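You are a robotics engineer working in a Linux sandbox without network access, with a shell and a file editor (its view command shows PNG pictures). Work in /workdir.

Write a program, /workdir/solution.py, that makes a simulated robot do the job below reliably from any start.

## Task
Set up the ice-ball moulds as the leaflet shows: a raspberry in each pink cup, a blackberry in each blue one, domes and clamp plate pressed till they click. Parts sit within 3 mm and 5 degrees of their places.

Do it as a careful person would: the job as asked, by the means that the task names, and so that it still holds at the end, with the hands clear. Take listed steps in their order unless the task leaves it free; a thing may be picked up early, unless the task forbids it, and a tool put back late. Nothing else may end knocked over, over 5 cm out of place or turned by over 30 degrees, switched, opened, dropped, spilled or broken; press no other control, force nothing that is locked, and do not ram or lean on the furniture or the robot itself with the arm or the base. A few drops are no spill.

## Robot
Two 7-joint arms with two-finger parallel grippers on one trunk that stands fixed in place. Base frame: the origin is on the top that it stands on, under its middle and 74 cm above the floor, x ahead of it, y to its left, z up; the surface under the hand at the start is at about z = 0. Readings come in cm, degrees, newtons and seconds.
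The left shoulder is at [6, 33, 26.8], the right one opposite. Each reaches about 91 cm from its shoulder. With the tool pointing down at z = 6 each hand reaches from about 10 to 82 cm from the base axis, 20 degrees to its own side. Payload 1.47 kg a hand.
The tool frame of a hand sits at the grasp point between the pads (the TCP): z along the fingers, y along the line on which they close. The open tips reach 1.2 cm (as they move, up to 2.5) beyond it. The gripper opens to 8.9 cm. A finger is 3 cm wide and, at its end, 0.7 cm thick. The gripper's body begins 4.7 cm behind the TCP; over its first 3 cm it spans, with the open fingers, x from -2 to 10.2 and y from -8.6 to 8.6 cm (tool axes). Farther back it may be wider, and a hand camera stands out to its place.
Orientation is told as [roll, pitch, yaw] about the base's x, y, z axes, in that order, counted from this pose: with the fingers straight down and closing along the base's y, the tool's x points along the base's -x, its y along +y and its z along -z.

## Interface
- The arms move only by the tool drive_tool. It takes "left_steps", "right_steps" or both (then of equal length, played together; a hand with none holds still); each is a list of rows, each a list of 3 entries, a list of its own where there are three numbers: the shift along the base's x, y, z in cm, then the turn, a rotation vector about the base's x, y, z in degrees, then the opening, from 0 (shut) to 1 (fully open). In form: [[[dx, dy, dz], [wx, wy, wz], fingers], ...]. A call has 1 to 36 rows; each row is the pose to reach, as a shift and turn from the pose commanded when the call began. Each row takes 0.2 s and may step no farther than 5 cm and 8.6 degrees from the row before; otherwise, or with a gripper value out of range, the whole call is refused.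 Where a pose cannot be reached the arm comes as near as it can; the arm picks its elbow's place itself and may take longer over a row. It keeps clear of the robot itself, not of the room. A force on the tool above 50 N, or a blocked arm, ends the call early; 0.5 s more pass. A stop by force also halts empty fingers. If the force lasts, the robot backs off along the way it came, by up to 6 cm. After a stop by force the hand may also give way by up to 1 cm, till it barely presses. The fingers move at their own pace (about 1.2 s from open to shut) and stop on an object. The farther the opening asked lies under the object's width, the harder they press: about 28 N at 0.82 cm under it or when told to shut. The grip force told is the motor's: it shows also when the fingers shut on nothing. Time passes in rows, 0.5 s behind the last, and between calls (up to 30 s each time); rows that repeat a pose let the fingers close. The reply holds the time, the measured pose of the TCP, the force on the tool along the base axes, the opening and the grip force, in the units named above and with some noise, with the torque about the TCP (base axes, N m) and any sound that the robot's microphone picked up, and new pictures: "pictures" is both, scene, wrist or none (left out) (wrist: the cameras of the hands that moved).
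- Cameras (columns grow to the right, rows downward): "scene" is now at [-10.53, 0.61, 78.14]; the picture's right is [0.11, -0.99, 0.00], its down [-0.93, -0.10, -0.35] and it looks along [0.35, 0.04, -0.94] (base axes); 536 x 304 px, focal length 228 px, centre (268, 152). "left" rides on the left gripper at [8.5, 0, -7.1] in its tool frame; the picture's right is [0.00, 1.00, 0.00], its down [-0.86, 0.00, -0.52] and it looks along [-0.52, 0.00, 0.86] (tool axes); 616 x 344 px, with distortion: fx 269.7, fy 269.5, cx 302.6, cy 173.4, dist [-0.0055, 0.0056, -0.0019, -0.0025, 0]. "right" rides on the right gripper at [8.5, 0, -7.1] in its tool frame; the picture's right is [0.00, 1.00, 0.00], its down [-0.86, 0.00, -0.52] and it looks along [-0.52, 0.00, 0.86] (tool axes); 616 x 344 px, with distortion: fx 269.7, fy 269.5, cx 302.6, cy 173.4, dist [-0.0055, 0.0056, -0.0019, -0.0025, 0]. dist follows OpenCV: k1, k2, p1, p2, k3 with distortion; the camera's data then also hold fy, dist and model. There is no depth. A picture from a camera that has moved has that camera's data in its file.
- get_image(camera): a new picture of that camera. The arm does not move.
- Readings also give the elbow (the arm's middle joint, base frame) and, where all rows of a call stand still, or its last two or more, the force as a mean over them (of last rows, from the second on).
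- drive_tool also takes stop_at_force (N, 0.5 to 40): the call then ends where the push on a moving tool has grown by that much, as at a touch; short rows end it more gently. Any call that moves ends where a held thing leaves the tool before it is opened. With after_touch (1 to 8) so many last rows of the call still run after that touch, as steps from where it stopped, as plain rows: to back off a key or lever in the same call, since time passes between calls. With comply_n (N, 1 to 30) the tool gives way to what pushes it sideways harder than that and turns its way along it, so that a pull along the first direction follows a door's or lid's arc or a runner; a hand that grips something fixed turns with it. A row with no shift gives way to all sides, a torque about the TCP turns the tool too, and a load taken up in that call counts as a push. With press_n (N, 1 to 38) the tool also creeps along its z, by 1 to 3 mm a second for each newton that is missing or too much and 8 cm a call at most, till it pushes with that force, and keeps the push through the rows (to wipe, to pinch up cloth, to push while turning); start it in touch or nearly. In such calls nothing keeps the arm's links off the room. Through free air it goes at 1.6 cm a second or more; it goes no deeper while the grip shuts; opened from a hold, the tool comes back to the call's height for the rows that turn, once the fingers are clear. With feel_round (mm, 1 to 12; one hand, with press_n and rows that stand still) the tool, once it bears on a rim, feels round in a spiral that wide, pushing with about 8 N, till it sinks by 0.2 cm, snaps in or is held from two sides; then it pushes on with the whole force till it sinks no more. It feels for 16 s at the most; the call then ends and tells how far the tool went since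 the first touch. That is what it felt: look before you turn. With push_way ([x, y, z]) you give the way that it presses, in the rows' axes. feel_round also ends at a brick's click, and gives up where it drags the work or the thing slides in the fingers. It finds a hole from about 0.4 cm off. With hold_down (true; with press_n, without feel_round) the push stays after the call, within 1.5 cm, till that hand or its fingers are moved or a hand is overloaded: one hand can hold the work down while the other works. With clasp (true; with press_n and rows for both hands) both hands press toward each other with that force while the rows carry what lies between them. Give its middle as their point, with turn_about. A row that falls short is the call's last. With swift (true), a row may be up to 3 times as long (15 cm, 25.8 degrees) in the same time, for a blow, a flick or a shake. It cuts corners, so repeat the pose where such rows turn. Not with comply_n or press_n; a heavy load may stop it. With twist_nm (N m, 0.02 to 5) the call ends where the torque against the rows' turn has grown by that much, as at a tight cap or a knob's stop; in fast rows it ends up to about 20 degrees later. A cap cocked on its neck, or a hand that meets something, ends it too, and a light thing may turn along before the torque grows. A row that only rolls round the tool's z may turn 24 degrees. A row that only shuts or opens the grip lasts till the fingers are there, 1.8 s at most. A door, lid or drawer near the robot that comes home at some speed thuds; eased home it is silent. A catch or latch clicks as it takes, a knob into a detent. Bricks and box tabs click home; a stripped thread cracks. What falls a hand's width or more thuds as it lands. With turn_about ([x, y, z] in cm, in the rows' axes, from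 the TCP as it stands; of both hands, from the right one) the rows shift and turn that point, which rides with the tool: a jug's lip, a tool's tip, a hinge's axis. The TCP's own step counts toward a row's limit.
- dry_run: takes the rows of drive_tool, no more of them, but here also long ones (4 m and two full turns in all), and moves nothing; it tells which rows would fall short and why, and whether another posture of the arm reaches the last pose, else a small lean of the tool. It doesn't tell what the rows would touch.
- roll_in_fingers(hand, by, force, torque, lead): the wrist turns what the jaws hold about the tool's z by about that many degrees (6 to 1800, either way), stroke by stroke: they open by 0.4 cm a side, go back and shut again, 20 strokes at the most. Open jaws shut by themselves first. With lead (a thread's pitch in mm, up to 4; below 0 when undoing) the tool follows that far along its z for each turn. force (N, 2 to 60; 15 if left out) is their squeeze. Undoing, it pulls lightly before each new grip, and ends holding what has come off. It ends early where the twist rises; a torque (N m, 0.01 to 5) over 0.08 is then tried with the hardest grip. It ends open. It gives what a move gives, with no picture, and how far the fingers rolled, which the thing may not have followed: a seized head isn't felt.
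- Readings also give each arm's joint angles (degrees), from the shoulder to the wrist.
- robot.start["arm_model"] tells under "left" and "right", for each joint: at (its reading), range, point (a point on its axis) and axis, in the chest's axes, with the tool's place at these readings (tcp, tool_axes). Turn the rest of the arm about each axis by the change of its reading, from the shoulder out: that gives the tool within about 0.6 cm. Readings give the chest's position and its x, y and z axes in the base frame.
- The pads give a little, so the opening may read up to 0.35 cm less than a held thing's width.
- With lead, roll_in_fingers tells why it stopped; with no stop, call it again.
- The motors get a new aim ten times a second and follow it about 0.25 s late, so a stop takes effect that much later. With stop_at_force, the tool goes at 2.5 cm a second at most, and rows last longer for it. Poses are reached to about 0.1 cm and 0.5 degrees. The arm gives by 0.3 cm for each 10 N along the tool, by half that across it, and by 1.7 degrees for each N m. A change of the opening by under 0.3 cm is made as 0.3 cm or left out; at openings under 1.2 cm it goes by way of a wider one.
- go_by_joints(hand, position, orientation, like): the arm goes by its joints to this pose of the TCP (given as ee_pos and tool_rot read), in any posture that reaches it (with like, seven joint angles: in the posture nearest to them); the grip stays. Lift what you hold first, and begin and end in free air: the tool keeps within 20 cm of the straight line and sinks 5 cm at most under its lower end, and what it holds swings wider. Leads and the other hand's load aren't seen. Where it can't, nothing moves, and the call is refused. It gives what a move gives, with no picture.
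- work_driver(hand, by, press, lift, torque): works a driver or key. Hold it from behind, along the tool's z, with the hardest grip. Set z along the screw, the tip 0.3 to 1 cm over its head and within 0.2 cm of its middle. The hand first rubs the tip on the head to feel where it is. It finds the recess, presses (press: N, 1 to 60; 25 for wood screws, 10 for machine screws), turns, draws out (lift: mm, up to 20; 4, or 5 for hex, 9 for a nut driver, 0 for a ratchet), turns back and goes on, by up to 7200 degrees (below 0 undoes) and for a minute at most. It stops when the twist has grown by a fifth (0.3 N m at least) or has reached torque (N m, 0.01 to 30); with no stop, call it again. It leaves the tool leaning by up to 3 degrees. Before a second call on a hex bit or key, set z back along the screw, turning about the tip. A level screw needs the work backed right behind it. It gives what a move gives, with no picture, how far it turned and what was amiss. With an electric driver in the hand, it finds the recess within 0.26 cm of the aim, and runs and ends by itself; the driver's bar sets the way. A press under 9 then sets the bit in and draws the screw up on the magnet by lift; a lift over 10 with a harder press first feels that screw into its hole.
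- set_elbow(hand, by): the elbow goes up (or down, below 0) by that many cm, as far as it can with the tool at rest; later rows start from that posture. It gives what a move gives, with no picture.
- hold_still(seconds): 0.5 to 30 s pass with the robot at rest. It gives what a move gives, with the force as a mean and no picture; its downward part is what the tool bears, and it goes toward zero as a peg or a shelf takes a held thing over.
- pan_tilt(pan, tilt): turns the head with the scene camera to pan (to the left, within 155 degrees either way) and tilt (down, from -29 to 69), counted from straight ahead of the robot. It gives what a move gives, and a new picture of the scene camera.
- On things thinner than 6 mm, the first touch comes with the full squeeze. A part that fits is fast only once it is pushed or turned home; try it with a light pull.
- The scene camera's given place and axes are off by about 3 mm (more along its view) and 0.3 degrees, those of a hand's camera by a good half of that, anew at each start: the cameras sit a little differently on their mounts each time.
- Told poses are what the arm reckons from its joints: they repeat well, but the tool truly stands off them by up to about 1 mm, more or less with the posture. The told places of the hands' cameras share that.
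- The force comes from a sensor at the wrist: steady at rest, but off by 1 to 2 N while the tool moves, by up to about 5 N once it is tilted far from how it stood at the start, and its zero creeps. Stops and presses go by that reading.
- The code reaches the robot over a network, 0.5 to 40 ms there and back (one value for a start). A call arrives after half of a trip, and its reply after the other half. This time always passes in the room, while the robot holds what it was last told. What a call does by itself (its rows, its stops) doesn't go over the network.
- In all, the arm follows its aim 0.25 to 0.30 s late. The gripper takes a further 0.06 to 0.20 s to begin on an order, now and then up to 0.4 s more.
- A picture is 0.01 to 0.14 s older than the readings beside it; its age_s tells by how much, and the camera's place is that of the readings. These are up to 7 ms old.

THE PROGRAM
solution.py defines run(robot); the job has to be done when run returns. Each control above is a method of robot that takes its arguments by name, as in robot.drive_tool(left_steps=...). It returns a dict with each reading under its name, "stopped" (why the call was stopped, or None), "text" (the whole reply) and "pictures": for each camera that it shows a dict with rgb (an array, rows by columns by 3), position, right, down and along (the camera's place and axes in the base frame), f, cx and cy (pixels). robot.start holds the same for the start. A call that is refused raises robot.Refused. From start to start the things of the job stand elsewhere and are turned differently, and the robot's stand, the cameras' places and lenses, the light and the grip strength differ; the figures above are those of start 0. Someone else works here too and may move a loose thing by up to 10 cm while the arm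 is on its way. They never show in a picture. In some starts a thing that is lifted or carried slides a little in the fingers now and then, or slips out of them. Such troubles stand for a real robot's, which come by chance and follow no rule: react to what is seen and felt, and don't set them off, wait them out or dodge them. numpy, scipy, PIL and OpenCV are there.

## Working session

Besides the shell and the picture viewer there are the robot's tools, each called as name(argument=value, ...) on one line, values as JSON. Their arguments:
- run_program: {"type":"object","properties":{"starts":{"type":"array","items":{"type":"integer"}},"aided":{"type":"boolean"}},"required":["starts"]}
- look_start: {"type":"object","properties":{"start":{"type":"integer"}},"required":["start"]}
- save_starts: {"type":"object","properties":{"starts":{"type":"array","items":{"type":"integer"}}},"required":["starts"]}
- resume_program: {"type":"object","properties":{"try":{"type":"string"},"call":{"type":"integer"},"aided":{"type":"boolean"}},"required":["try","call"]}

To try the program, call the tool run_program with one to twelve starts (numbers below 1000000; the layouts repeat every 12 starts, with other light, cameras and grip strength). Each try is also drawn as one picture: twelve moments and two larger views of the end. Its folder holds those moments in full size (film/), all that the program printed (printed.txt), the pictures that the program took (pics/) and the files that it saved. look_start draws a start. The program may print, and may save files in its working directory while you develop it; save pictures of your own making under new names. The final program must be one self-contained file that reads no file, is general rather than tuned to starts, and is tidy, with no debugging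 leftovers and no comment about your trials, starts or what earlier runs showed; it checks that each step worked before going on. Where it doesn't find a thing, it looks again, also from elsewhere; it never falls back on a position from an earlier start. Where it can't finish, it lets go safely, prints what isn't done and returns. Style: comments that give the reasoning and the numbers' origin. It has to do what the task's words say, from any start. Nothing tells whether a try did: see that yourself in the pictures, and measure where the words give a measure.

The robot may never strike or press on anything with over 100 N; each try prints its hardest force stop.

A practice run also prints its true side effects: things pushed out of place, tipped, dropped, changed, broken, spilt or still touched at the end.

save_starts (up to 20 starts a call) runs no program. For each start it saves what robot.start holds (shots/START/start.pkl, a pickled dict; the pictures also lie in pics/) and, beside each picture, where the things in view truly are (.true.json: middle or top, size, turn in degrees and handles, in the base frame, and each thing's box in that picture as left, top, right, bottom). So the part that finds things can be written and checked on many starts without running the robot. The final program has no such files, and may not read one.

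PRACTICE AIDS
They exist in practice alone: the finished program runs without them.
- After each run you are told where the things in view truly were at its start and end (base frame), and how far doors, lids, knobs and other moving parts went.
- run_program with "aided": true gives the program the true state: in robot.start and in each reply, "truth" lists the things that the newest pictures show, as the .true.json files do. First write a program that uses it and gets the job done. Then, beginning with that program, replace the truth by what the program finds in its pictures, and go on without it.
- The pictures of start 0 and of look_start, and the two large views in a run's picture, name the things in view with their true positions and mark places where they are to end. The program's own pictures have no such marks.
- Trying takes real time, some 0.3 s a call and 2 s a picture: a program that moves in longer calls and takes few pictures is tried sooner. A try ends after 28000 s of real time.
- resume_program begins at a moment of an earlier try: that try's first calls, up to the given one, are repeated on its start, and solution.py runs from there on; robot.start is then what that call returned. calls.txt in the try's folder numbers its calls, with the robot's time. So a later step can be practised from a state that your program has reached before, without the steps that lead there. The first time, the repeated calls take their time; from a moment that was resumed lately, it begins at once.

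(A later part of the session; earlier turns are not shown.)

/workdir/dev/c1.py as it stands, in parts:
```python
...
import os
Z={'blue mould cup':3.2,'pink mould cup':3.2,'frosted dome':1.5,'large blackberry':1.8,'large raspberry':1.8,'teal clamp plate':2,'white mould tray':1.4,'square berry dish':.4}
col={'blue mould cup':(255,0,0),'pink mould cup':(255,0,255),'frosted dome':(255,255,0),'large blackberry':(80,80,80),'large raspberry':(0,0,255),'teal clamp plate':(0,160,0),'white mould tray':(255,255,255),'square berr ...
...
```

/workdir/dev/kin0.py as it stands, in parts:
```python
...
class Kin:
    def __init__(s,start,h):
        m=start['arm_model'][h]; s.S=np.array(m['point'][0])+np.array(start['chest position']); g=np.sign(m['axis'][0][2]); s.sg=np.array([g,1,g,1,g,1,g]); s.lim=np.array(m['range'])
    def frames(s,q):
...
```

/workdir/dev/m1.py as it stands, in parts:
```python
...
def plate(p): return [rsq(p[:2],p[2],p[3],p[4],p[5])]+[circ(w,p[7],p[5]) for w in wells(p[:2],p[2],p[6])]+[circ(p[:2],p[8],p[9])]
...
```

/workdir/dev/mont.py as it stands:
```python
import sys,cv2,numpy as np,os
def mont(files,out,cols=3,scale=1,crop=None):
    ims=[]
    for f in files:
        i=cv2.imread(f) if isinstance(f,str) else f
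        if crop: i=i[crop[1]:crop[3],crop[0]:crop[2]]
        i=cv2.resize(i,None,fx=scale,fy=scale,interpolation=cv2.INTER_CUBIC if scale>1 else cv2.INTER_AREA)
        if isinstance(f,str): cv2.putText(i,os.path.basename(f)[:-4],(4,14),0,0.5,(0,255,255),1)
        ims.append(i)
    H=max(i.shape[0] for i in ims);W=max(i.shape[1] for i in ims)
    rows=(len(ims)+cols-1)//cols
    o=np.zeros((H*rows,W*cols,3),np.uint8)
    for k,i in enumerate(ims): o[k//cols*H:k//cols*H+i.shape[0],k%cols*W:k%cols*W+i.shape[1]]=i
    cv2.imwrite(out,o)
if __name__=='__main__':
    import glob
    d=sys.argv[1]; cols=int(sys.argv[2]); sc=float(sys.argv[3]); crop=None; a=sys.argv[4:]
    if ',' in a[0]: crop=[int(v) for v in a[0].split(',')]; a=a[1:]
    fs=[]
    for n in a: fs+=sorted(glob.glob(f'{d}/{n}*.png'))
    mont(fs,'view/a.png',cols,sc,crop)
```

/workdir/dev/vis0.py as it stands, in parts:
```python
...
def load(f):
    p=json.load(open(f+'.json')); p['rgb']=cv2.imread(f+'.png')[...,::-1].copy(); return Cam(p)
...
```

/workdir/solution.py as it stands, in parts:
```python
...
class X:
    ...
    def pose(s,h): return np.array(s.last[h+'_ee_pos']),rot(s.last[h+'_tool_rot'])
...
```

View /workdir/view/a.png

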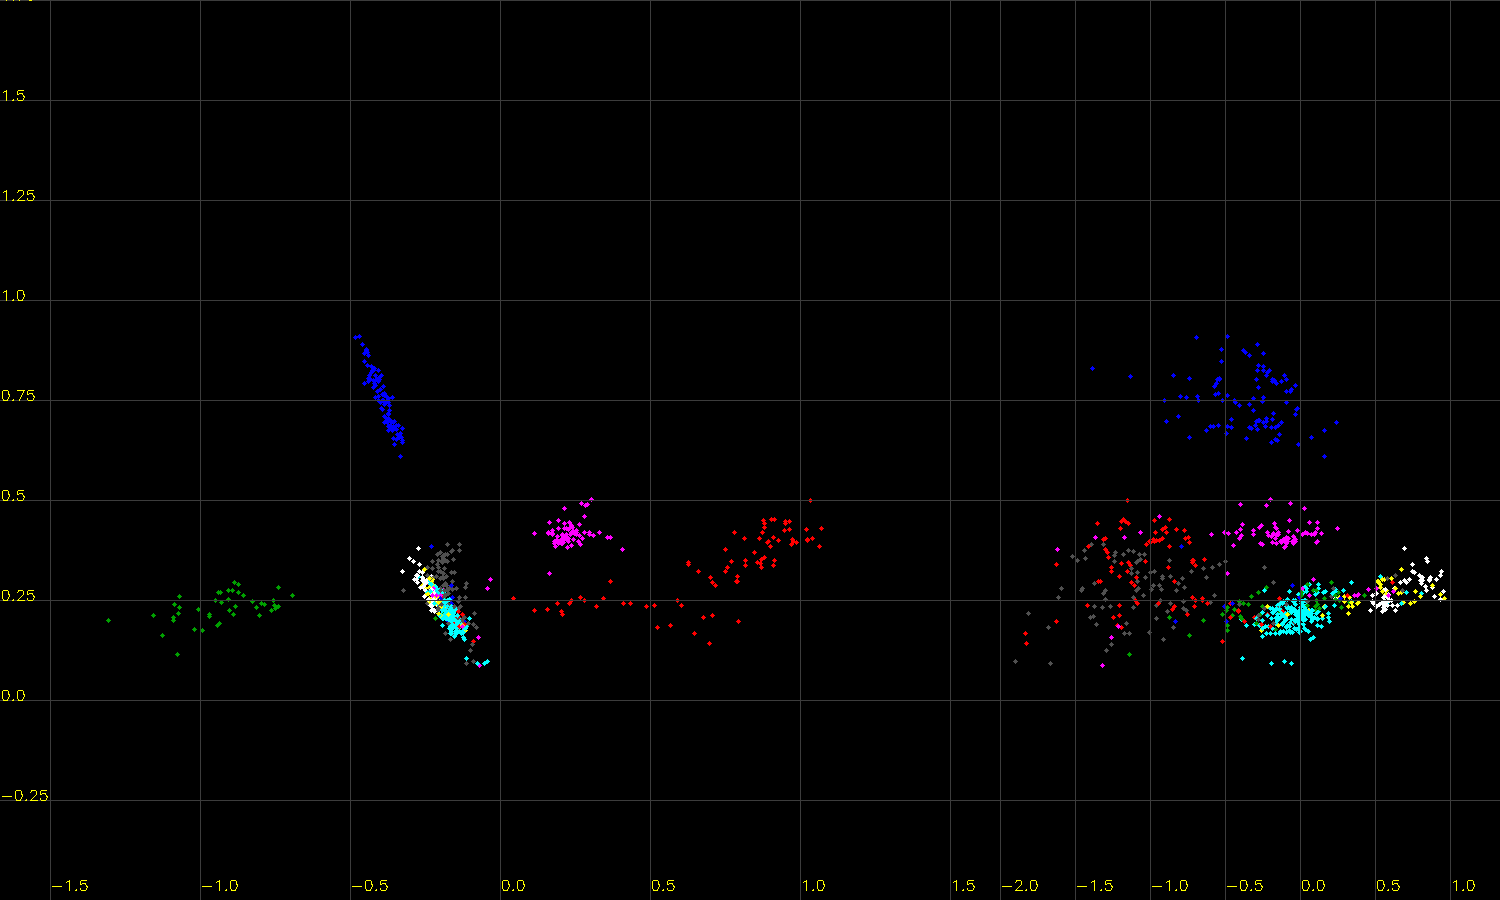

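```bash
mkdir -p /workdir/src && cd /workdir && cat > src/a_head.py <<'E'
"""Sets up the ice-ball moulds in the leaflet's order: cups, berries, domes, clamp plate.

The head and hand cameras first map the table.  Each part is then looked at from close by, picked
up, measured in the fingers, set down by sight and touch, and checked.  Long moves are planned in
joint space, since the robot itself does not keep clear of the room.

Lengths are in cm, angles in degrees, forces in N; places are in the base frame.
"""
from dataclasses import dataclass, field

import cv2
import numpy as np
from scipy.ndimage import map_coordinates, maximum_filter
from scipy.optimize import least_squares
from scipy.sparse.csgraph import dijkstra
from scipy.spatial.transform import Rotation

HANDS = ('left', 'right')
UP = np.array([0.0, 0.0, 1.0])
FINGERS_DOWN = np.diag([-1.0, 1.0, -1.0])   # tool axes at roll = pitch = yaw = 0
FULL_WIDTH = 8.88                           # the gripper's width at opening 1


class Trouble(Exception):
    """A step did not go as planned; the text says what was seen or felt."""


def rz(angle):
    """Rotation matrices about z, for one angle or an array of them."""
    c, s = np.cos(np.radians(angle)), np.sin(np.radians(angle))
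    o = np.zeros_like(c)
    return np.stack([c, -s, o, s, c, o, o, o, o + 1], -1).reshape(np.shape(c) + (3, 3))


def ry(angle):
    """Rotation matrices about y, for one angle or an array of them."""
    c, s = np.cos(np.radians(angle)), np.sin(np.radians(angle))
    o = np.zeros_like(c)
    return np.stack([c, o, s, o, o + 1, o, -s, o, c], -1).reshape(np.shape(c) + (3, 3))


def turned(vector):
    """The rotation matrix of a rotation vector in degrees."""
    return Rotation.from_rotvec(vector, degrees=True).as_matrix()


def tool_axes(yaw, tilt):
    """Tool axes with a level closing line; a positive tilt raises the camera's side."""
    return rz(yaw) @ ry(tilt) @ FINGERS_DOWN


def heading(vector):
    return np.degrees(np.arctan2(vector[..., 1], vector[..., 0]))


def wrapped(angle, period=360):
    return (angle + period / 2) % period - period / 2


def length(vector):
    return np.linalg.norm(vector, axis=-1)


def ramp(value, zero, one):
    """0 at `zero`, 1 at `one`, linear between and level outside: a soft threshold."""
    return np.clip((value - zero) / (one - zero), 0, 1)


def lattice(*ranges):
    """All combinations of the given values, one in each row."""
    return np.stack(np.meshgrid(*ranges, indexing='ij'), -1).reshape(-1, len(ranges))


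def circle(radius, z, count=48):
    return rz(np.arange(count) * 360 / count) @ np.array([radius, 0, z])


E
cat > src/c_arm.py <<'E'
# ---------------------------------------------------------------------------------------------
# The arms.  For clearance, all that moves is a set of balls (x, y, z, radius) and all that stands
# is a set of upright drums (x, y, radius, bottom, top).  Sizes were measured in pictures.

# Shoulder to elbow, elbow to wrist and wrist to TCP with all joints at zero (from arm_model).
UPPER_ARM = np.array([5.25, 0, 29.3])
FOREARM = np.array([-7.75, 0, 34.25])
WRIST = np.array([-7.6, 0, 24.7])

# The right arm's links, each in the frame after its joint; the left arm is the mirror image.
LINK_BALLS = [
    [(0, 0, z, 5.0) for z in (-22, -18, -13.5, -9, -4.5, 0)],
    [(0, 7, 0, 5.0), (0, 8, 6, 4.8), (0, 7, 12, 4.8), (0, 2, 15, 4.8), (0, 0, 19, 4.8)],
    [(-5.25, 0, -7, 4.6), (-3, 0, -3, 4.6), (0, 0, 0, 4.8)],
    [(0, -7.5, 0, 4.8), (-4, -7.5, 4, 4.8), (-7.75, -6.5, 8, 4.8), (-7.75, -1, 11, 4.6),
     (-7.75, 0, 15, 4.4), (-7.75, 0, 20, 4.2)],
    [(0, 0, -11, 4.2), (0, -4, -8, 3.8), (0, -6, -4, 3.5), (0, -5, 0, 3.8)],
    [(0, 0, 0, 4.2), (-4, 1, -2, 4.2), (-7.6, 0, -3, 4.2), (-7.6, 0, 3, 4.2), (-7.6, 0, 8, 4.0)]]

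# Gripper body, the box on its back, the camera and its strut, in the tool frame.
HAND_BALLS = [(0, -2.8, -7, 2.5), (0, 0, -7, 2.4), (0, 2.8, -7, 2.5), (0, -1.8, -10.5, 3.4),
              (0, 1.8, -10.5, 3.4), (0, 0, -13.5, 3.9), (-3.8, 0, -9.2, 2.3),
              (5.8, 0, -11, 1.8), (9.2, 0, -8.1, 2.2)]

# The head's mast: foot, flat bracket with a disc at its rear, and the pole that leans back.
MAST = ([(0, 0, 5, 0, 7), (0, 0, 3, 7, 10.5), (-8.5, 0, 3.5, 8.5, 10.5)]
        + [(x, 0, 2.9, 8.5, 10.5) for x in (-5.5, -2.8, 2.5, 4.8)]
        + [(-0.25 * (z - 10), 0, 2.7, z - 2, z + 2) for z in range(12, 72, 4)]
        + [(-15, 0, 9, 70, 86)])


def tip_reach(width):
    """How far the finger tips stand beyond the TCP: they swing on links 5.5 cm long."""
    return np.sqrt(5.5 ** 2 - (width / 2 - 0.9) ** 2) - 3.0


def finger_balls(width):
    """A finger is 3 wide, 0.7 thick at the tip and 1.25 behind it; the knuckle bulges out."""
    y, z, knuckle = width / 2, tip_reach(width), 4.3 + 0.33 * width
    one = np.array([(x, y + 0.35, z - 0.35, 0.35) for x in (-1.2, 0, 1.2)]
                   + [(x, y + 0.62, z - back, 0.65) for x in (-0.9, 0.9) for back in (1.7, 3)]
                   + [(0, y + 1.2, z - 4.6, 1.3), (0, (y + 1.2 + knuckle) / 2, z - 6, 1.4),
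                      (0, knuckle, z - 7.4, 1.5)])
    return np.vstack([one, one * [1, -1, 1, 1]])


class Arm:
    """Kinematics of one arm; every method also takes arrays of postures."""

    def __init__(self, start, name):
        model = start['arm_model'][name]
        side = np.sign(model['axis'][0][2])
        self.name = name
        self.shoulder = np.add(model['point'][0], start['chest position'])
        self.sign = np.array([side, 1, side, 1, side, 1, side])
        self.low, self.high = np.array(model['range']).T
        self.links = [np.array(balls, float) * [1, side, 1, 1] for balls in LINK_BALLS]
        # The flange that the arm stands on, and the plugs behind it.
        x, y = self.shoulder[:2]
        self.foot = [(x, y, 6.4, 0, 1.5), (x - 6.5, y, 3, 0, 6)]

    def frames(self, q):
        """Origins and axes after each joint; the last frame is the tool's."""
        q = np.asarray(q, float) * self.sign
        axes = [rz(q[..., 0])]
        for joint in range(1, 7):
            axes.append(axes[-1] @ (ry if joint % 2 else rz)(q[..., joint]))
        axes[6] = axes[6] * [-1, -1, 1]
        elbow = self.shoulder + axes[2] @ UPPER_ARM
        wrist = elbow + axes[3] @ FOREARM
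        shoulder = np.broadcast_to(self.shoulder, elbow.shape)
        return [shoulder, shoulder, elbow, elbow, wrist, wrist, wrist + axes[5] @ WRIST], axes

    def tool(self, q):
        origins, axes = self.frames(q)
        return origins[6], axes[6]

    def centres(self, q, on_tool):
        """Centres of the links' balls, followed by those of the given balls on the tool."""
        origins, axes = self.frames(q)
        return np.concatenate([origin[..., None, :] + balls[:, :3] @ np.swapaxes(frame, -1, -2)
                               for origin, frame, balls
                               in zip(origins, axes, self.links + [on_tool])], -2)

    def balls(self, q, width):
        on_tool = np.vstack([HAND_BALLS, finger_balls(width)])
        return np.c_[self.centres(q, on_tool), np.vstack(self.links + [on_tool])[:, 3]]

    def solve(self, q, place, axes, rounds=8):
        """The postures next to q that reach the poses (damped least squares), and which do."""
        lever = 25.0   # weighs 25 cm like one radian
        for step in range(rounds + 1):
            origins, frames = self.frames(q)
            twist = np.cross(frames[6], axes, axis=-2).sum(-1) / 2
            error = np.concatenate([(place - origins[6]) / lever, twist], -1)
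            if step == rounds:
                aligned = (frames[6] * axes).sum((-1, -2)) > 2.9
                return q, aligned & (length(error) < 0.003)
            spins = [frames[j][..., 1 if j % 2 else 2] * self.sign[j] for j in range(7)]
            columns = np.stack([np.concatenate([np.cross(spin, origins[6] - origin) / lever,
                                                spin], -1)
                                for spin, origin in zip(spins, origins)], -1)
            rows = np.swapaxes(columns, -1, -2)
            change = rows @ np.linalg.solve(columns @ rows + 0.002 * np.eye(6), error[..., None])
            change = np.degrees(change[..., 0])
            change /= np.maximum(1, np.abs(change).max(-1, keepdims=True) / 25)
            q = np.clip(q + change, self.low + 5, self.high - 5)

    def postures(self, places, axes):
        """Several postures for each pose: elbow up or to either side, wrist plain or flipped.

        Returns the postures and, for each, the number of its pose.
        """
        seeds = [(0, 10, 0, 110, 0, 60, 0)]
        for s in (1, -1):
            seeds += [(35 * s, 20, -40 * s, 110, 15 * s, 60, 0),
                      (70 * s, 45, -80 * s, 120, 50 * s, 70, 0),
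                      (25 * s, 50, -30 * s, 155, 130 * s, -40, 0),
                      (0, 40, 0, 160, 160 * s, -25, 0)]
        index = np.repeat(np.arange(len(places)), len(seeds))
        places, axes = places[index], axes[index]
        q = np.tile(np.array(seeds, float), (len(index) // len(seeds), 1))
        q[:, 0] += heading(places - 20 * axes[..., 2] - self.shoulder)
        q *= self.sign
        roll = heading((axes[:, None, :, 0] @ self.tool(q)[1])[:, 0])
        q[:, 6] = roll * self.sign[6]
        q, reached = self.solve(q, places, axes, 20)
        return q[reached], index[reached]

    def strain(self, q):
        """A cost that is least for the upright elbow and mid-range joints, which the arm keeps."""
        spare = np.minimum(q - self.low, self.high - q)
        return (np.abs(q[..., 2]) / 60 + np.abs(q[..., 4]) / 60 + (q[..., 6] / 130) ** 2
                + 3 * (ramp(spare, 30, 5) ** 2).sum(-1))


def drum_gaps(points, drums):
    """Distance from each point to the nearest drum; below zero inside one."""
    drums = np.asarray(drums, np.float32)
    x, y, z = (points[..., k, None] for k in range(3))
    out = np.hypot(x - drums[:, 0], y - drums[:, 1]) - drums[:, 2]
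    over = np.maximum(z - drums[:, 4], drums[:, 3] - z)
    return (np.hypot(np.maximum(out, 0), np.maximum(over, 0))
            + np.minimum(np.maximum(out, over), 0)).min(-1)


def ball_gaps(points, centres, radii):
    """Distances from each point to each ball."""
    square = ((points ** 2).sum(-1)[..., :, None] + (centres ** 2).sum(-1)[..., None, :]
              - 2 * points @ np.swapaxes(centres, -1, -2))
    return np.sqrt(np.maximum(square, 0)) - radii


def travel(a, b):
    """How far apart two postures are; the joints near the hand count for less."""
    return length((a - b) * np.array([1, 1, 0.8, 0.8, 0.5, 0.5, 0.35]))


class Space:
    """The free room of one arm, with a given opening and load, while the other stands still."""

    ROBOT_MARGIN = 0.8   # extra room towards the robot's own parts, which it will not come near

    def __init__(self, arm, other_arm, other_balls, room, drums, width, load=(), floor=0.0):
        self.arm, self.room = arm, room
        self.other = other_balls.astype(np.float32)
        self.drums = list(drums) + arm.foot + other_arm.foot
        groups = arm.links + [np.array(HAND_BALLS), finger_balls(width),
                              np.reshape(load, (-1, 4))]
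        self.on_tool = np.vstack(groups[6:])
        group = np.repeat(np.arange(9), [len(balls) for balls in groups])
        self.radii = np.vstack(groups)[:, 3].astype(np.float32)
        # The links' places are known to a centimetre or so, the fingers' to a millimetre.
        margin = np.array([0] + [1.2] * 5 + [0.6, 0.2, 0.2])[group]
        self.floor = np.where(group >= 6, floor, 0)
        # The column only spins.  Balls can meet when three joints or more lie between them.
        self.moving, self.inner = group > 0, group < 4
        self.apart = np.where(np.minimum(group, 6)[:, None] - group[self.inner] >= 3, 0, 99)
        self.padded = self.radii + margin

    def slack(self, q):
        """The least clearance beyond the margins, for each posture."""
        points = self.arm.centres(q, self.on_tool).astype(np.float32)
        own = ball_gaps(points, points[..., self.inner, :], self.radii[self.inner]) + self.apart
        other = ball_gaps(points, self.other[:, :3], self.other[:, 3])
        robot = np.minimum(np.minimum(own.min(-1), other.min(-1)), drum_gaps(points, MAST))
        gaps = np.minimum.reduce([robot - self.ROBOT_MARGIN, points[..., 2] - self.floor,
                                  drum_gaps(points, self.drums), self.room.gaps(points)])
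        return (gaps - self.padded)[..., self.moving].min(-1)

    def route(self, start, goal, random, shunned=()):
        """Postures to pass on straight joint lines, or None: a roadmap that is checked lazily."""
        ends = np.array([start, goal])
        at_ends = self.slack(ends)

        def free(q):
            # 0.7 cm more than the margins is asked for, except close to a tight start or goal.
            asked = (at_ends - 0.15 + 0.04 * travel(q[:, None], ends)).min(-1)
            return self.slack(q) >= np.minimum(asked, 0.7)

        def clear(a, b):
            if any(travel(a, p) + travel(b, q) < 12 for p, q in shunned):
                return False
            return free(np.linspace(a, b, int(travel(a, b) / 1.5) + 3)).all()

        nodes, known = ends, {}
        for spread in (0, 6, 15, 30, 50, 70):
            if spread:
                # Samples lie about the direct line, mostly with the upper arm drawn back,
                # which lifts the hand.
                share = np.clip(random.uniform(-0.3, 1.3, (150, 1)), 0, 1)
                more = start + share * (goal - start) + random.normal(0, spread, (150, 7)) / 2
                more[:, 1] -= random.uniform(0, spread + 8, 150)
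                more = np.clip(more, self.arm.low + 8, self.arm.high - 8)
                nodes = np.vstack([nodes, more[free(more)][:60]])
            # A stop costs like 25 degrees; long lines cost extra, as they are seldom free.
            apart = travel(nodes[:, None], nodes)
            cost = 25 + apart + apart ** 2 / 400
            for _ in range(80):
                for (a, b), passable in known.items():
                    if not passable:
                        cost[a, b] = cost[b, a] = np.inf
                before = dijkstra(cost, indices=1, return_predecessors=True)[1]
                if before[0] < 0:
                    break
                chain = [0]
                while chain[-1] != 1:
                    chain.append(before[chain[-1]])
                for a, b in zip(chain, chain[1:]):
                    if (a, b) not in known:
                        known[a, b] = clear(nodes[a], nodes[b])
                    if not known[a, b]:
                        break
                else:
                    return list(nodes[chain[1:]])
        return None


E
cat > dev/build.py <<'E'
"""build.py [tail]: src/*.py -> solution.py (with dev/<tail>.py appended for dev runs)"""
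import glob,sys
def source(): return ''.join(open(f).read() for f in sorted(glob.glob('/workdir/src/*.py'))).rstrip()+'\n'
def module(tail=None):
    import types
    s=source()+(open(f'/workdir/dev/{tail}.py').read() if tail else '')
    open('/tmp/sol_dev.py','w').write(s)
    m=types.ModuleType('sol'); sys.modules['sol']=m; exec(compile(s,'/tmp/sol_dev.py','exec'),m.__dict__); return m
if __name__=='__main__':
    s=source()+''.join('\n\n'+open(f'/workdir/dev/{t}.py').read() for t in sys.argv[1:])
    compile(s,'solution.py','exec'); open('/workdir/solution.py','w').write(s); print(len(s.splitlines()),'lines')
E
cat > dev/t1.py <<'E'
import sys,pickle,time; sys.path.insert(0,'dev')
import build; S=build.module(); globals().update({k:v for k,v in S.__dict__.items() if k[0]!='_'})
for s in range(0,32,3):
    st=pickle.load(open(f'shots/{s}/start.pkl','rb'))
    for h in HANDS:
        a=Arm(st,h); p,R=a.tool(st[h+'_joint angles']); print(s,h,(p-st[h+'_ee_pos']).round(2),np.round(st[h+'_joint angles']),end=' | ')
    print()
print(st['pictures']['left']['position'],st['pictures']['left']['right'],st['pictures']['left'].keys())
a=Arm(st,'right'); yaw=np.arange(0,360,15.)
for P in [(30,-10,4),(16,-26,4),(60,-50,4),(0,20,4)]:
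    t=time.time(); q,i=a.postures(np.tile(P,(24,1))*1.,tool_axes(yaw,0*yaw)); print(P,len(q),len(set(i)),round(time.time()-t,3), q[np.argsort(a.strain(q))[:2]].round(0).tolist())
E
python3 dev/t1.py
```

```text
0 left [ 0.   -0.   -0.06] [-39. -38.  15. 130.   9.  87. 153.] | 0 right [-0.01 -0.04 -0.07] [  33.   11.    9.   94.   -2.   76. -138.] | 
3 left [-0.02 -0.01 -0.09] [  26.   16.   15.   91.   -4.   73. -138.] | 3 right [-0.02  0.01 -0.01] [-54. -41.  26. 129.  17.  89. 146.] | 
6 left [-0.01  0.02  0.  ] [-44. -22.  11. 124.   4.  77. 146.] | 6 right [ 0.04 -0.08  0.04] [  43.    4.    6.   99.   -0.   77. -131.] | 
9 left [0.04 0.03 0.05] [  24.    5.   13.  103.   -1.   72. -142.] | 9 right [ 0.03 -0.03 -0.03] [  59.  -52.  -32.  128.  -25.   98. -146.] | 
12 left [-0.02  0.02 -0.03] [-85. -15.  -2. 122.  -1.  73.  92.] | 12 right [ 0.05 -0.06 -0.06] [  30.    9.   10.  101.   -2.   71. -139.] | 
15 left [ 0.02  0.07 -0.06] [  38.   17.    7.   96.   -2.   67. -135.] | 15 right [0.01 0.01 0.  ] [  71.  -58.  -36.  127.  -31.  103. -138.] | 
18 left [-0.01  0.02 -0.01] [-62. -31.  38. 128.  19.  78. 148.] | 18 right [ 0.   -0.04 -0.04] [  33.   11.   10.   91.   -2.   78. -138.] | 
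21 left [ 0.04 -0.03 -0.03] [  26.    8.   14.   90.   -2.   83. -140.] | 21 right [-0.01  0.07 -0.01] [-61. -27.  29. 121.  13.  84. 144.] | 
24 left [0.02 0.   0.03] [-44. -30.  16. 122.   8.  86. 150.] | 24 right [ 0.01  0.   -0.05] [  36.   12.    6.   92.   -1.   75. -137.] | 
27 left [-0.03 -0.04 -0.07] [  25.    6.   14.  100.   -2.   74. -141.] | 27 right [-0.   -0.   -0.04] [-56. -33.  29. 123.  16.  87. 148.] | 
30 left [ 0.02 -0.02 -0.02] [-54. -40.  21. 128.  14.  90. 143.] | 30 right [ 0.05 -0.01 -0.  ] [  45.    4.    4.   97.   -0.   79. -131.] | 
[24.56 43.35 42.28] [-4.0e-04  1.0e+00 -1.5e-03] dict_keys(['position', 'right', 'down', 'along', 'f', 'cx', 'cy', 'fy', 'dist', 'model', 'age_s', 'rgb'])
(30, -10, 4) 139 24 0.011 [[44.0, -3.0, 0.0, 157.0, 0.0, 25.0, -1.0], [44.0, -3.0, 0.0, 157.0, 0.0, 25.0, 14.0]]
(16, -26, 4) 48 24 0.011 [[-2.0, -16.0, 27.0, 169.0, -163.0, -26.0, -6.0], [72.0, -16.0, -27.0, 169.0, 163.0, -26.0, 1.0]]
(60, -50, 4) 198 24 0.01 [[-17.0, 32.0, -0.0, 105.0, -0.0, 43.0, -2.0], [-17.0, 32.0, 0.0, 105.0, -0.0, 43.0, 13.0]]
(0, 20, 4) 203 24 0.01 [[96.0, 27.0, 0.0, 114.0, -0.0, 39.0, 6.0], [96.0, 27.0, 0.0, 114.0, -0.0, 39.0, -9.0]]
```

```bash
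cd /workdir && cat > src/b_parts.py <<'E'
# ---------------------------------------------------------------------------------------------
# The parts.  Sizes were measured in close-up pictures and by touch.  A part's own frame has its
# origin in the middle of its underside.

@dataclass(frozen=True)
class Shape:
    drums: tuple          # (x, y, radius, bottom, top) of drums that together hold the part
    solids: tuple = ()    # drums that lie inside it and so hide what is behind them
    rings: tuple = ()     # (x, y, radius, z) of round edges that show in pictures
    walls: tuple = ()     # (radius, bottom, top) of round walls, whose outline shows
    slab: tuple = ()      # (half side, corner radius, top) of a square base
    spot: tuple = ()      # seen from above: (height, radius inside it, ring of radii outside it)
    tips: float = 0       # height of the lowest point of the fingers as they hold it
    width: float = 0      # what the gripper then reads
    gape: float = 0       # the opening with which the fingers come down round it


WELLS = 4.3 * np.array([(1, 1), (-1, 1), (-1, -1), (1, -1)])   # also the plate's holes
WELL_FLOOR = 0.4     # the heights at which the parts end: a cup in its well,
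BERRY_SEAT = 1.1     # a berry in the cup's bowl,
DOME_SEAT = 3.3      # a dome that has clicked into its cup,
PLATE_SEAT = 6.0     # and the plate on the shoulder of the post
CUP_RIM = WELL_FLOOR + 3.6
DISH_FLOOR = 0.4

TRAY = Shape(drums=tuple((x, y, 5.1, 0, 1.4) for x, y in WELLS * 1.1)
             + ((0, 0, 1.05, 0, 6.0), (0, 0, 0.7, 0, 7.1)),
             solids=((0, 0, 1.0, 1.4, 5.95),),
             rings=tuple((x, y, 3.14, 1.4) for x, y in WELLS), slab=(8.8, 3.1, 1.4),
             spot=(1.0, 8.0, 12.0, 14.0))
CUP = Shape(drums=((0, 0, 2.9, 0, 3.6),), solids=((0, 0, 2.85, 0, 3.55),),
            rings=((0, 0, 2.9, 3.6), (0, 0, 2.6, 3.6), (0, 0, 2.9, 0)), walls=((2.9, 0.3, 3.3),),
            spot=(1.8, 2.7, 3.9, 4.9), tips=1.3, width=5.76, gape=7.5)
BERRY = Shape(drums=((0, 0, 1.15, 0, 2.3),),
              spot=(1.15, 0.9, 1.5, 2.1), tips=0.65, width=2.16, gape=3.7)
DOME = Shape(drums=((0, 0, 2.8, 0, 1.2), (0, 0, 2.3, 0, 2.7), (0, 0, 1.1, 0, 4.6)),
             solids=((0, 0, 2.45, 0, 0.7), (0, 0, 1.8, 0, 2.6), (0, 0, 1.0, 0, 4.3)),
             rings=((0, 0, 2.8, 0.85), (0, 0, 2.48, 0.95), (0, 0, 1.05, 4.5)),
             walls=((1.1, 3.0, 4.3),),
             spot=(1.1, 2.5, 3.6, 4.6), tips=2.85, width=2.17, gape=4.4)
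PLATE = Shape(drums=tuple((x, y, 3.4, 0, 0.4) for x, y in WELLS * 0.85) + ((0, 0, 1.4, 0, 3.4),),
              solids=((0, 0, 1.3, 0.4, 3.3),),
              rings=tuple((x, y, 1.3, 0.4) for x, y in WELLS), slab=(6.3, 2.0, 0.4),
              spot=(0.4, 6.0, 8.5, 10.0), tips=0.75, width=2.79, gape=5.0)

SHAPES = {'tray': TRAY, 'pink cup': CUP, 'blue cup': CUP, 'raspberry': BERRY,
          'blackberry': BERRY, 'dome': DOME, 'clamp plate': PLATE}
COUNTS = {'tray': 1, 'pink cup': 2, 'blue cup': 2, 'raspberry': 2, 'blackberry': 2, 'dome': 4,
          'clamp plate': 1}


@dataclass(eq=False)
class Thing:
    """A part and its pose."""
    kind: str
    place: np.ndarray
    axes: np.ndarray = field(default_factory=lambda: np.eye(3))
    score: float = 1.0   # how clearly it showed, 0 to 1
    doubt: float = 0.1   # how far off its place may be

    @property
    def shape(self):
        return SHAPES[self.kind]

    @property
    def yaw(self):
        return heading(self.axes[:, 0])

    def moved(self, place, axes=None):
        return Thing(self.kind, place, self.axes if axes is None else axes, self.score, self.doubt)

    def drums(self, which='drums'):
        drums = np.array(getattr(self.shape, which), float).reshape(-1, 5)
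        drums[:, :2] = drums[:, :2] @ self.axes[:2, :2].T + self.place[:2]
        drums[:, 3:] += self.place[2]
        return list(drums)

    def outline(self, eye):
        """Points on the edges that the eye may see, and the edges' directions there."""
        shape, eye = self.shape, (eye - self.place) @ self.axes
        points, along = [], []
        for x, y, radius, z in shape.rings:
            ring = circle(radius, 0, int(16 + 12 * radius))
            points.append(ring + (x, y, z))
            along.append(np.cross(UP, ring) / radius)
        for radius, bottom, top in shape.walls:
            aside = np.degrees(np.arccos(min(1, radius / length(eye[:2]))))
            for spoke in rz(heading(eye) + np.array([-aside, aside]))[..., 0]:
                points.append(radius * spoke + np.outer(np.arange(bottom, top, 0.3), UP))
                along.append(np.tile(UP, (len(points[-1]), 1)))
        if shape.slab:
            half, corner, top = shape.slab
            steps = np.arange(corner - half, half - corner, 0.4)
            arc = circle(1, 0, 40)[1:10]
            side = np.vstack([np.c_[0 * steps + half, steps, 0 * steps],
                              corner * arc + (half - corner, half - corner, 0)])
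            outward = np.vstack([np.tile((1, 0, 0), (len(steps), 1)), arc])
            for quarter in rz(np.arange(4) * 90.0):
                edge, normal = side @ quarter.T, outward @ quarter.T
                # The foot of a side shows only where that side faces the eye.
                facing = ((eye - edge) * normal).sum(-1) > 0.15 * length(eye - edge)
                points += [edge + top * UP, edge[facing]]
                along += [np.cross(UP, normal), np.cross(UP, normal[facing])]
        return np.vstack(points) @ self.axes.T + self.place, np.vstack(along) @ self.axes.T


E
cat > src/d_see.py <<'E'
# ---------------------------------------------------------------------------------------------
# Seeing.  Colours are taken as log ratios and relative to the table's wood, which removes the
# light's and the camera's cast and most of the shadows.

def finger_hulls(width):
    """Corner points of the convex pieces that make up the two fingers, in the tool frame."""
    y, z = width / 2, tip_reach(width)
    pieces = [lattice((-1.5, 1.5), (y, y + 0.75), (z, z - 1.3)),
              lattice((-1.5, 1.5), (y, y + 1.3), (z - 1.2, z - 4.4)),
              np.vstack([lattice((-1.3, 1.3), (y, y + 2.2), (z - 3.2, z - 5.6)),
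                         lattice((-1.3, 1.3), (y + 0.5, y + 5.2), (z - 6.8,))])]
    return pieces + [piece * (1, -1, 1) for piece in pieces]


def drum_hull(drum):
    x, y, radius, bottom, top = drum
    return np.vstack([circle(radius, bottom, 16), circle(radius, top, 16)]) + (x, y, 0)


def ball_hull(ball, eye):
    across = np.linalg.svd((ball[:3] - eye)[None])[2][1:]
    return ball[:3] + circle(ball[3], 0, 12)[:, :2] @ across


def behind(points, eye, drums):
    """Which points the drums hide from the eye."""
    if not len(drums):
        return np.zeros(len(points), bool)
    drums, ray = np.array(drums), points - eye
    centre, flat = drums[:, :2] - eye[:2], (ray[:, :2] ** 2).sum(-1)[:, None] + 1e-9
    nearest = ray[:, :2] @ centre.T / flat
    half = (drums[:, 2] ** 2 - (centre ** 2).sum(-1)) / flat + nearest ** 2
    reach = np.sqrt(np.maximum(half, 0))
    levels = (drums[:, 3:].T[:, None] - eye[2]) / ray[:, 2:]
    enters = np.maximum(nearest - reach, levels.min(0))
    leaves = np.minimum(nearest + reach, levels.max(0))
    return ((half > 0) & (enters < leaves) & (enters < 1) & (leaves > 0)).any(-1)


class View:
    """A picture with its camera.  `mount` is the camera's true shift and turn in its own axes."""

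    def __init__(self, picture, mount):
        self.rgb = picture['rgb'].astype(np.float32)
        self.size = np.array(self.rgb.shape[1::-1])
        self.told = (np.array(picture['position']),
                     np.array([picture[axis] for axis in ('right', 'down', 'along')]).T)
        self.focal = np.array([picture['f'], picture.get('fy', picture['f'])])
        self.centre = np.array([picture['cx'], picture['cy']])
        self.distortion = np.array(picture.get('dist', np.zeros(5)))
        self.remount(mount)
        self.cover = np.full(self.rgb.shape[:2], np.inf, np.float32)
        # For edges: lightness and two colour differences, to be divided by the light around.
        smooth = cv2.GaussianBlur(self.rgb, (0, 0), 0.7)
        self.tones = smooth @ np.float32([[1 / 3, 1, -0.7], [1 / 3, -1, -0.7], [1 / 3, 0, 1.4]])
        self.light = cv2.GaussianBlur(self.tones[..., 0], (0, 0), 4) + 25
        self.logs = np.log(smooth + 6)
        self.colours = {}

    def remount(self, mount):
        self.eye = self.told[0] + self.told[1] @ mount[:3]
        self.axes = self.told[1] @ turned(mount[3:])

    def project(self, points):
        local = (points - self.eye) @ self.axes
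        x, y = (np.clip(local[..., k] / np.maximum(local[..., 2], 0.05), -3, 3) for k in (0, 1))
        k1, k2, p1, p2, k3 = self.distortion
        r = np.minimum(x * x + y * y, 2.5)   # the lens's formula holds only within the picture
        swell = 1 + r * (k1 + r * (k2 + r * k3))
        return np.stack([x * swell + 2 * p1 * x * y + p2 * (r + 2 * x * x),
                         y * swell + 2 * p2 * x * y + p1 * (r + 2 * y * y)],
                        -1) * self.focal + self.centre

    def scale(self, point):
        """Pixels per cm at a point."""
        return self.focal[0] / length(point - self.eye)

    def hide(self, hulls):
        """Notes where convex bodies cover the picture, and how far away they are."""
        for hull in hulls:
            if ((hull - self.eye) @ self.axes[:, 2]).max() > 1:
                mask = np.zeros(self.cover.shape, np.uint8)
                corners = cv2.convexHull(np.int32(np.round(self.project(hull))))
                cv2.fillConvexPoly(mask, corners, 1)
                cv2.polylines(mask, [corners], True, 1, 4)
                near = length(hull - self.eye).min()
                np.minimum(self.cover, near, out=self.cover, where=mask > 0)

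    def sample(self, image, pixels):
        column, row = (np.clip(pixels[..., k] + 0.5, 0, self.size[k] - 1).astype(int)
                       for k in (0, 1))
        return image[row, column]

    def shows(self, points, pixels=None):
        """Which points lie in the picture and are not covered."""
        pixels = self.project(points) if pixels is None else pixels
        return (((pixels > 3) & (pixels < self.size - 4)).all(-1)
                & (self.sample(self.cover, pixels) > length(points - self.eye)))

    def tell_colours(self, ground):
        """Soft masks of the colours, given points that lie mostly on bare wood."""
        tint = self.logs[..., ::2] - self.logs[..., 1:2]   # red and blue against green
        # Under neutral light the wood is at (0.26, -0.33); casts move it by up to 0.1.
        wood = np.array([0.26, -0.33])
        seen = self.sample(tint, self.project(ground[self.shows(ground)]))
        for within in (0.2, 0.1):
            near = seen[length(seen - wood) < within]
            if len(near) > 30:
                wood = np.median(near, 0)
        red, blue = np.moveaxis(tint - wood.astype(np.float32), -1, 0)
        # From there, white is at (-0.25, 0.28), a dome (-0.18, 0.21), pink (0.22, 0.42),
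        # blue (-0.4, 0.75), teal (-0.9, 0.22) and a raspberry (0.9, 0.38).
        pale, warm = 0.75 * blue - 0.66 * red, 0.75 * red + 0.66 * blue
        grey = ramp(np.abs(warm), 0.24, 0.14)
        self.colours = {
            'wood': ramp(np.hypot(red, blue), 0.2, 0.1),
            'pale': ramp(pale, 0.05, 0.25) * ramp(pale, 0.65, 0.5) * grey,
            'pink': ramp(warm, 0.15, 0.35) * ramp(blue, 0.2, 0.3) * ramp(red, 0.75, 0.55),
            'blue': ramp(blue, 0.42, 0.58) * ramp(red, 0, -0.15),
            'teal': ramp(red, -0.38, -0.55) * ramp(blue, 0.6, 0.45),
            'red': ramp(red - 0.6 * blue, 0.05, 0.4) * ramp(red, 0.15, 0.4)}
        # Black is what is much darker than the brightest around it, and has no colour.
        light = self.logs[..., 0]
        reach = int(np.clip(3 * self.scale(self.eye * (1, 1, 0)), 9, 75)) | 1
        around = cv2.morphologyEx(light, cv2.MORPH_CLOSE, np.ones((reach, reach), np.uint8))
        self.colours['black'] = (ramp(around - light, 0.3, 0.7) * ramp(red, 0.3, 0.1)
                                 * ramp(pale, 0.7, 0.55) * ramp(pale, 0.02, 0.12))

    def share(self, colour, points):
        """How much of the colour the points show, and which of them show at all."""
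        pixels = self.project(points)
        return self.sample(self.colours[colour], pixels), self.shows(points, pixels)


COLOURS = {'tray': 'pale', 'pink cup': 'pink', 'blue cup': 'blue', 'raspberry': 'red',
           'blackberry': 'black', 'dome': 'pale', 'clamp plate': 'teal'}


class Room:
    """What stands fast: the leaflet on its easel, the table, and the wall behind it."""

    # The leaflet is an A3 sheet that leans back at 62 degrees; easel and all, it is 19.3 deep.
    HALF_WIDTH, DEPTH, HEIGHT, LEAN = 21.0, 19.3, 26.5, rz(90.0) @ ry(-62.0)[:, 0]
    TABLE = np.array([120.0, 85.0])

    def __init__(self):
        # Both frames have x to the right and y to the back as one faces the leaflet.  They start
        # at the middle of the leaflet's foot and at the table's back right corner.
        self.leaflet = self.table = None
        self.ground = lattice(np.arange(0, 50, 1.5), np.arange(-30, 30, 1.5), [0])

    def leaflet_hull(self):
        top = self.LEAN * self.HEIGHT / self.LEAN[2]
        profile = np.array([(0, -0.5, 0), top - (0, 0.5, 0), top + (0, 1, 0), (0, self.DEPTH, 0)])
        corners = np.vstack([profile + (s * self.HALF_WIDTH, 0, 0) for s in (1, -1)])
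        return self.leaflet[0] + corners @ self.leaflet[1].T

    def gaps(self, points):
        """Distances to the leaflet, the wall and whatever stands on the table next to ours."""
        x, y, z = np.moveaxis((points - self.leaflet[0]) @ self.leaflet[1], -1, 0)
        sides = np.stack([np.abs(x) - self.HALF_WIDTH, y - self.DEPTH, z - self.HEIGHT,
                          z * self.LEAN[1] - y * self.LEAN[2]])
        # The leaflet's place is known to a centimetre; the wall stands 2 behind the table.
        leaflet = np.maximum(sides.max(0), length(np.maximum(sides[[0, 3]], 0).T).T) - 1.0
        x, y, z = np.moveaxis((points - self.table[0]) @ self.table[1], -1, 0)
        beside = np.maximum.reduce([12 - x, z - self.HEIGHT - 2, 62 - length(points[..., :2])])
        return np.minimum.reduce([leaflet, -y - 1.0, beside])

    def find_leaflet(self, views):
        """Fits the three teal plates printed on the leaflet, its margins and the wood before it."""
        def on_face(spots):
            return spots[:, :1] * (1, 0, 0) + spots[:, 1:] * self.LEAN

        plates = np.vstack([np.vstack([circle(radius, 0, 8)[:, :2], (0, 0)]) + (x, y) for x, y, radius
                            in ((-15, 8.5, 1.5), (-2.8, 9.8, 2.5), (12.3, 7, 3))])
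        margins = np.vstack([lattice(np.arange(-19, 20, 3.8), (1.4, 15.5)),
                             lattice((-20, -10, 5.5, 19.5), (4, 8, 11)),
                             lattice((-20, 19.5), (18, 23, 28))])
        marks = (('teal', on_face(plates), 1.0), ('pale', on_face(margins), 0.7),
                 ('wood', lattice(np.arange(-20, 21, 5), [-1.2], [0]), 0.3))

        def scores(poses):
            total = 0
            for colour, spots, weight in marks:
                points = (spots @ rz(-poses[:, 2]) + (poses * (1, 1, 0))[:, None]).astype(np.float32)
                shares, shown = np.moveaxis([view.share(colour, points) for view in views], 1, 0)
                # A spot that no picture shows counts as a poor match.
                match = ((shares * shown).sum(0) + 0.03) / (shown.sum(0) + 0.1)
                total = total + weight * match.mean(-1)
            return total

        # Its foot is within reach and it faces the robot, give or take 60 degrees.
        poses = lattice(np.arange(10, 85, 2.5), np.arange(-65, 66, 2.5), np.arange(-60, 61, 8.0))
        poses[:, 2] += heading(poses) - 90
        for step, keep in ((1.0, 12), (0.5, 2), (0.25, 1)):
            best = poses[np.argsort(-scores(poses))[:keep]]
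            poses = (best[:, None] + step * lattice(*[range(-2, 3)] * 3) * (1, 1, 2)).reshape(-1, 3)
        found = scores(poses)
        if found.max() > 1.35:
            self.leaflet = (poses[found.argmax()] * (1, 1, 0), rz(poses[found.argmax(), 2]))
        return found.max() > 1.35

    def find_table(self, views):
        """Finds the back and right edges, where the wood gives way to wall and grey table."""
        cells = lattice(np.arange(-60, 120.0), np.arange(-110, 110.0), [0])
        shares, shown = np.moveaxis([view.share('wood', cells) for view in views], 1, 0)
        votes = ((2 * shares - 1) * shown).sum(0) / np.maximum(shown.sum(0), 1)
        cells, votes = cells[shown.any(0)] - self.leaflet[0], votes[shown.any(0)]

        def edge(distances, votes, least, most):
            """The best step from wood to no wood, judged on bands 5 wide before and behind it."""
            bins = np.histogram(distances, np.arange(least - 5, most + 6), weights=votes)[0]
            before, after = (np.convolve(bins, np.ones(5), 'valid')[part]
                             for part in (np.s_[:-5], np.s_[5:]))
            steps = np.minimum(before, -after) + (before - after) / 4
            return steps.max(), least + steps.argmax()

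        turns = self.leaflet[1] @ rz(np.arange(-40, 40.1, 1))
        backs = [edge(cells @ axes[:, 1], votes, 15, 60) for axes in turns]
        best = np.argmax([step for step, _ in backs])
        axes, (step, back) = turns[best], backs[best]
        depth = back - cells @ axes[:, 1]
        on_top = (depth > 0) & (depth < self.TABLE[1])
        side_step, side = edge(cells[on_top] @ axes[:, 0], votes[on_top], 15, 110)
        # 50 votes are a clear edge some 7 long.
        if min(step, side_step) < 50:
            return False
        self.table = (self.leaflet[0] + axes @ (side, back, 0), axes)
        self.ground = self.grid(1.5, 0).reshape(-1, 3)
        return True

    def grid(self, step, z):
        """Points over the whole table top, in rows and columns."""
        x, y = (np.arange(-size, 0, step) for size in self.TABLE)
        return (self.table[0] + lattice(x, y, [z]) @ self.table[1].T).reshape(len(x), len(y), 3)


E
cat > dev/t2.py <<'E'
import sys,pickle,time,json; sys.path.insert(0,'dev')
import build; S=build.module(); globals().update({k:v for k,v in S.__dict__.items() if k[0]!='_'})
from mont import mont
def mkview(st,cn,room,rep=None):
    rep=rep or st
    v=View(rep['pictures'][cn],np.zeros(6)); H=[]
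    for h in HANDS:
        a=Arm(st,h); w=rep[h+'_gripper_width']; p=np.array(rep[h+'_ee_pos']); R=Rotation.from_euler('xyz',rep[h+'_tool_rot'],degrees=True).as_matrix()@FINGERS_DOWN
        B=a.balls(rep[h+'_joint angles'],w); n=sum(map(len,a.links))
        H+=[ball_hull(b+[0,0,0,.8],v.eye) for b in (B[:n-6] if h==cn else B)]+[p+x@R.T for x in finger_hulls(w)]+[drum_hull(d) for d in a.foot]
    v.hide(H+[drum_hull(d) for d in MAST[:-1]]); v.tell_colours(room.ground); return v
if __name__=='__main__':
  ims=[]
  for s in range(32):
    st=pickle.load(open(f'shots/{s}/start.pkl','rb')); room=Room(); t=time.time()
    V=[mkview(st,c,room) for c in ('scene','left','right')]; t1=time.time()
    ok=room.find_leaflet(V); t2=time.time()
    L=[t for t in json.load(open(f'shots/{s}/pics/000_scene.true.json'))['things'] if t['name']=='leaflet']; L=min(L,key=lambda t:np.hypot(*t['centre'][:2]))
    if not ok: print(s,'no leaflet'); continue
    err=(room.leaflet[0]-L['centre']+rz(L['yaw'])@[0,9.65,0])@rz(L['yaw'])
    for v in V: v.hide([room.leaflet_hull()])
    ok=room.find_table(V)
    print(s,err[:2].round(1),round(wrapped(heading(room.leaflet[1][:,0])-L['yaw']),1),ok and (room.table[0][:2].round(),round(heading(room.table[1][:,0]))),np.round([t1-t,t2-t1,time.time()-t2],2))
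    v=V[0]; im=np.uint8(v.rgb*np.where(v.cover<999,.6,1)[...,None])[...,::-1].copy()
    if ok:
        g=room.grid(1.,0)
        for e in (g[0],g[-1],g[:,0],g[:,-1]): cv2.polylines(im,[np.int32(v.project(e))],False,(0,0,255),1)
    ims.append(im)
  mont(ims[:12],'view/a.png',3,1.1)
E
python3 dev/t2.py
```

```text
0 [0.5 0.1] 1.4 (array([ 73., -51.]), -91) [0.13 0.58 0.03]
1 [ 0.  -0.4] -0.5 (array([103., -18.]), -31) [0.09 0.52 0.03]
2 [ 0.1 -0.1] 1.4 (array([ 79., -54.]), -90) [0.09 0.52 0.03]
3 [-0.3 -0.1] -1.1 (array([109., -25.]), -45) [0.08 0.54 0.03]
4 [-0.2 -0.4] 1.1 (array([ 80., -45.]), -90) [0.09 0.51 0.04]
5 [-0.1  0. ] 0.8 (array([107., -31.]), -48) [0.09 0.52 0.03]
6 [-0.3 -0.1] -0.2 (array([ 29., -58.]), -132) [0.09 0.54 0.03]
7 [-1.2 -0.2] -0.3 (array([ 80., -74.]), -89) [0.08 0.51 0.03]
8 [0.1 0. ] 1.5 (array([ 41., -51.]), -116) [0.08 0.51 0.03]
9 [-0.  -0.2] 0.7 (array([101.,  10.]), -23) [0.08 0.54 0.03]
10 [ 0.1 -0.1] 0.8 (array([ 79., -74.]), -90) [0.08 0.51 0.03]
11 [ 0.2 -0.1] -0.6 (array([ 38., -51.]), -119) [0.09 0.5  0.04]
12 [0.2 0.3] 1.0 (array([ 74., -49.]), -89) [0.08 0.5  0.03]
13 [-0.7  0.3] 0.0 (array([103., -19.]), -32) [0.08 0.55 0.03]
14 [0.  0.1] 1.4 (array([ 80., -55.]), -90) [0.08 0.52 0.03]
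15 [-0.4  0.6] 0.9 (array([109., -26.]), -46) [0.08 0.53 0.03]
16 [-0.2  0.1] 1.3 (array([ 82., -40.]), -82) [0.08 0.55 0.04]
17 [0.1 0.1] 1.0 (array([109., -26.]), -46) [0.08 0.51 0.03]
18 [-0.1  0.1] 0.3 (array([ 27., -59.]), -133) [0.08 0.5  0.03]
19 [-0.6 -0.7] -1.1 (array([ 78., -74.]), -90) [0.08 0.54 0.03]
20 [-0.2 -0.3] 0.0 (array([ 39., -51.]), -117) [0.08 0.51 0.03]
21 [0.4 0.1] 1.5 (array([100.,   9.]), -23) [0.08 0.51 0.04]
22 [-0.2 -0.2] 1.3 (array([ 78., -75.]), -91) [0.09 0.52 0.03]
23 [ 0.2 -0.1] 1.2 (array([ 25., -60.]), -135) [0.09 0.55 0.03]
24 [-0.   0.3] 0.8 (array([ 74., -49.]), -90) [0.08 0.53 0.03]
25 [ 0.4 -0. ] 1.0 (array([104., -17.]), -32) [0.09 0.56 0.04]
26 [0.6 0. ] 0.9 (array([ 79., -55.]), -90) [0.08 0.59 0.03]
27 [0.5 0.5] 1.2 (array([109., -25.]), -46) [0.09 0.55 0.03]
28 [0.2 0.4] 2.1 (array([ 79., -45.]), -90) [0.09 0.53 0.04]
29 [ 0.2 -0.4] -1.0 (array([109., -26.]), -45) [0.08 0.58 0.03]
30 [-0.   0.4] 0.8 (array([ 24., -60.]), -135) [0.09 0.55 0.03]
31 [0.  0.2] 0.7 (array([ 79., -75.]), -90) [0.08 0.54 0.03]
```

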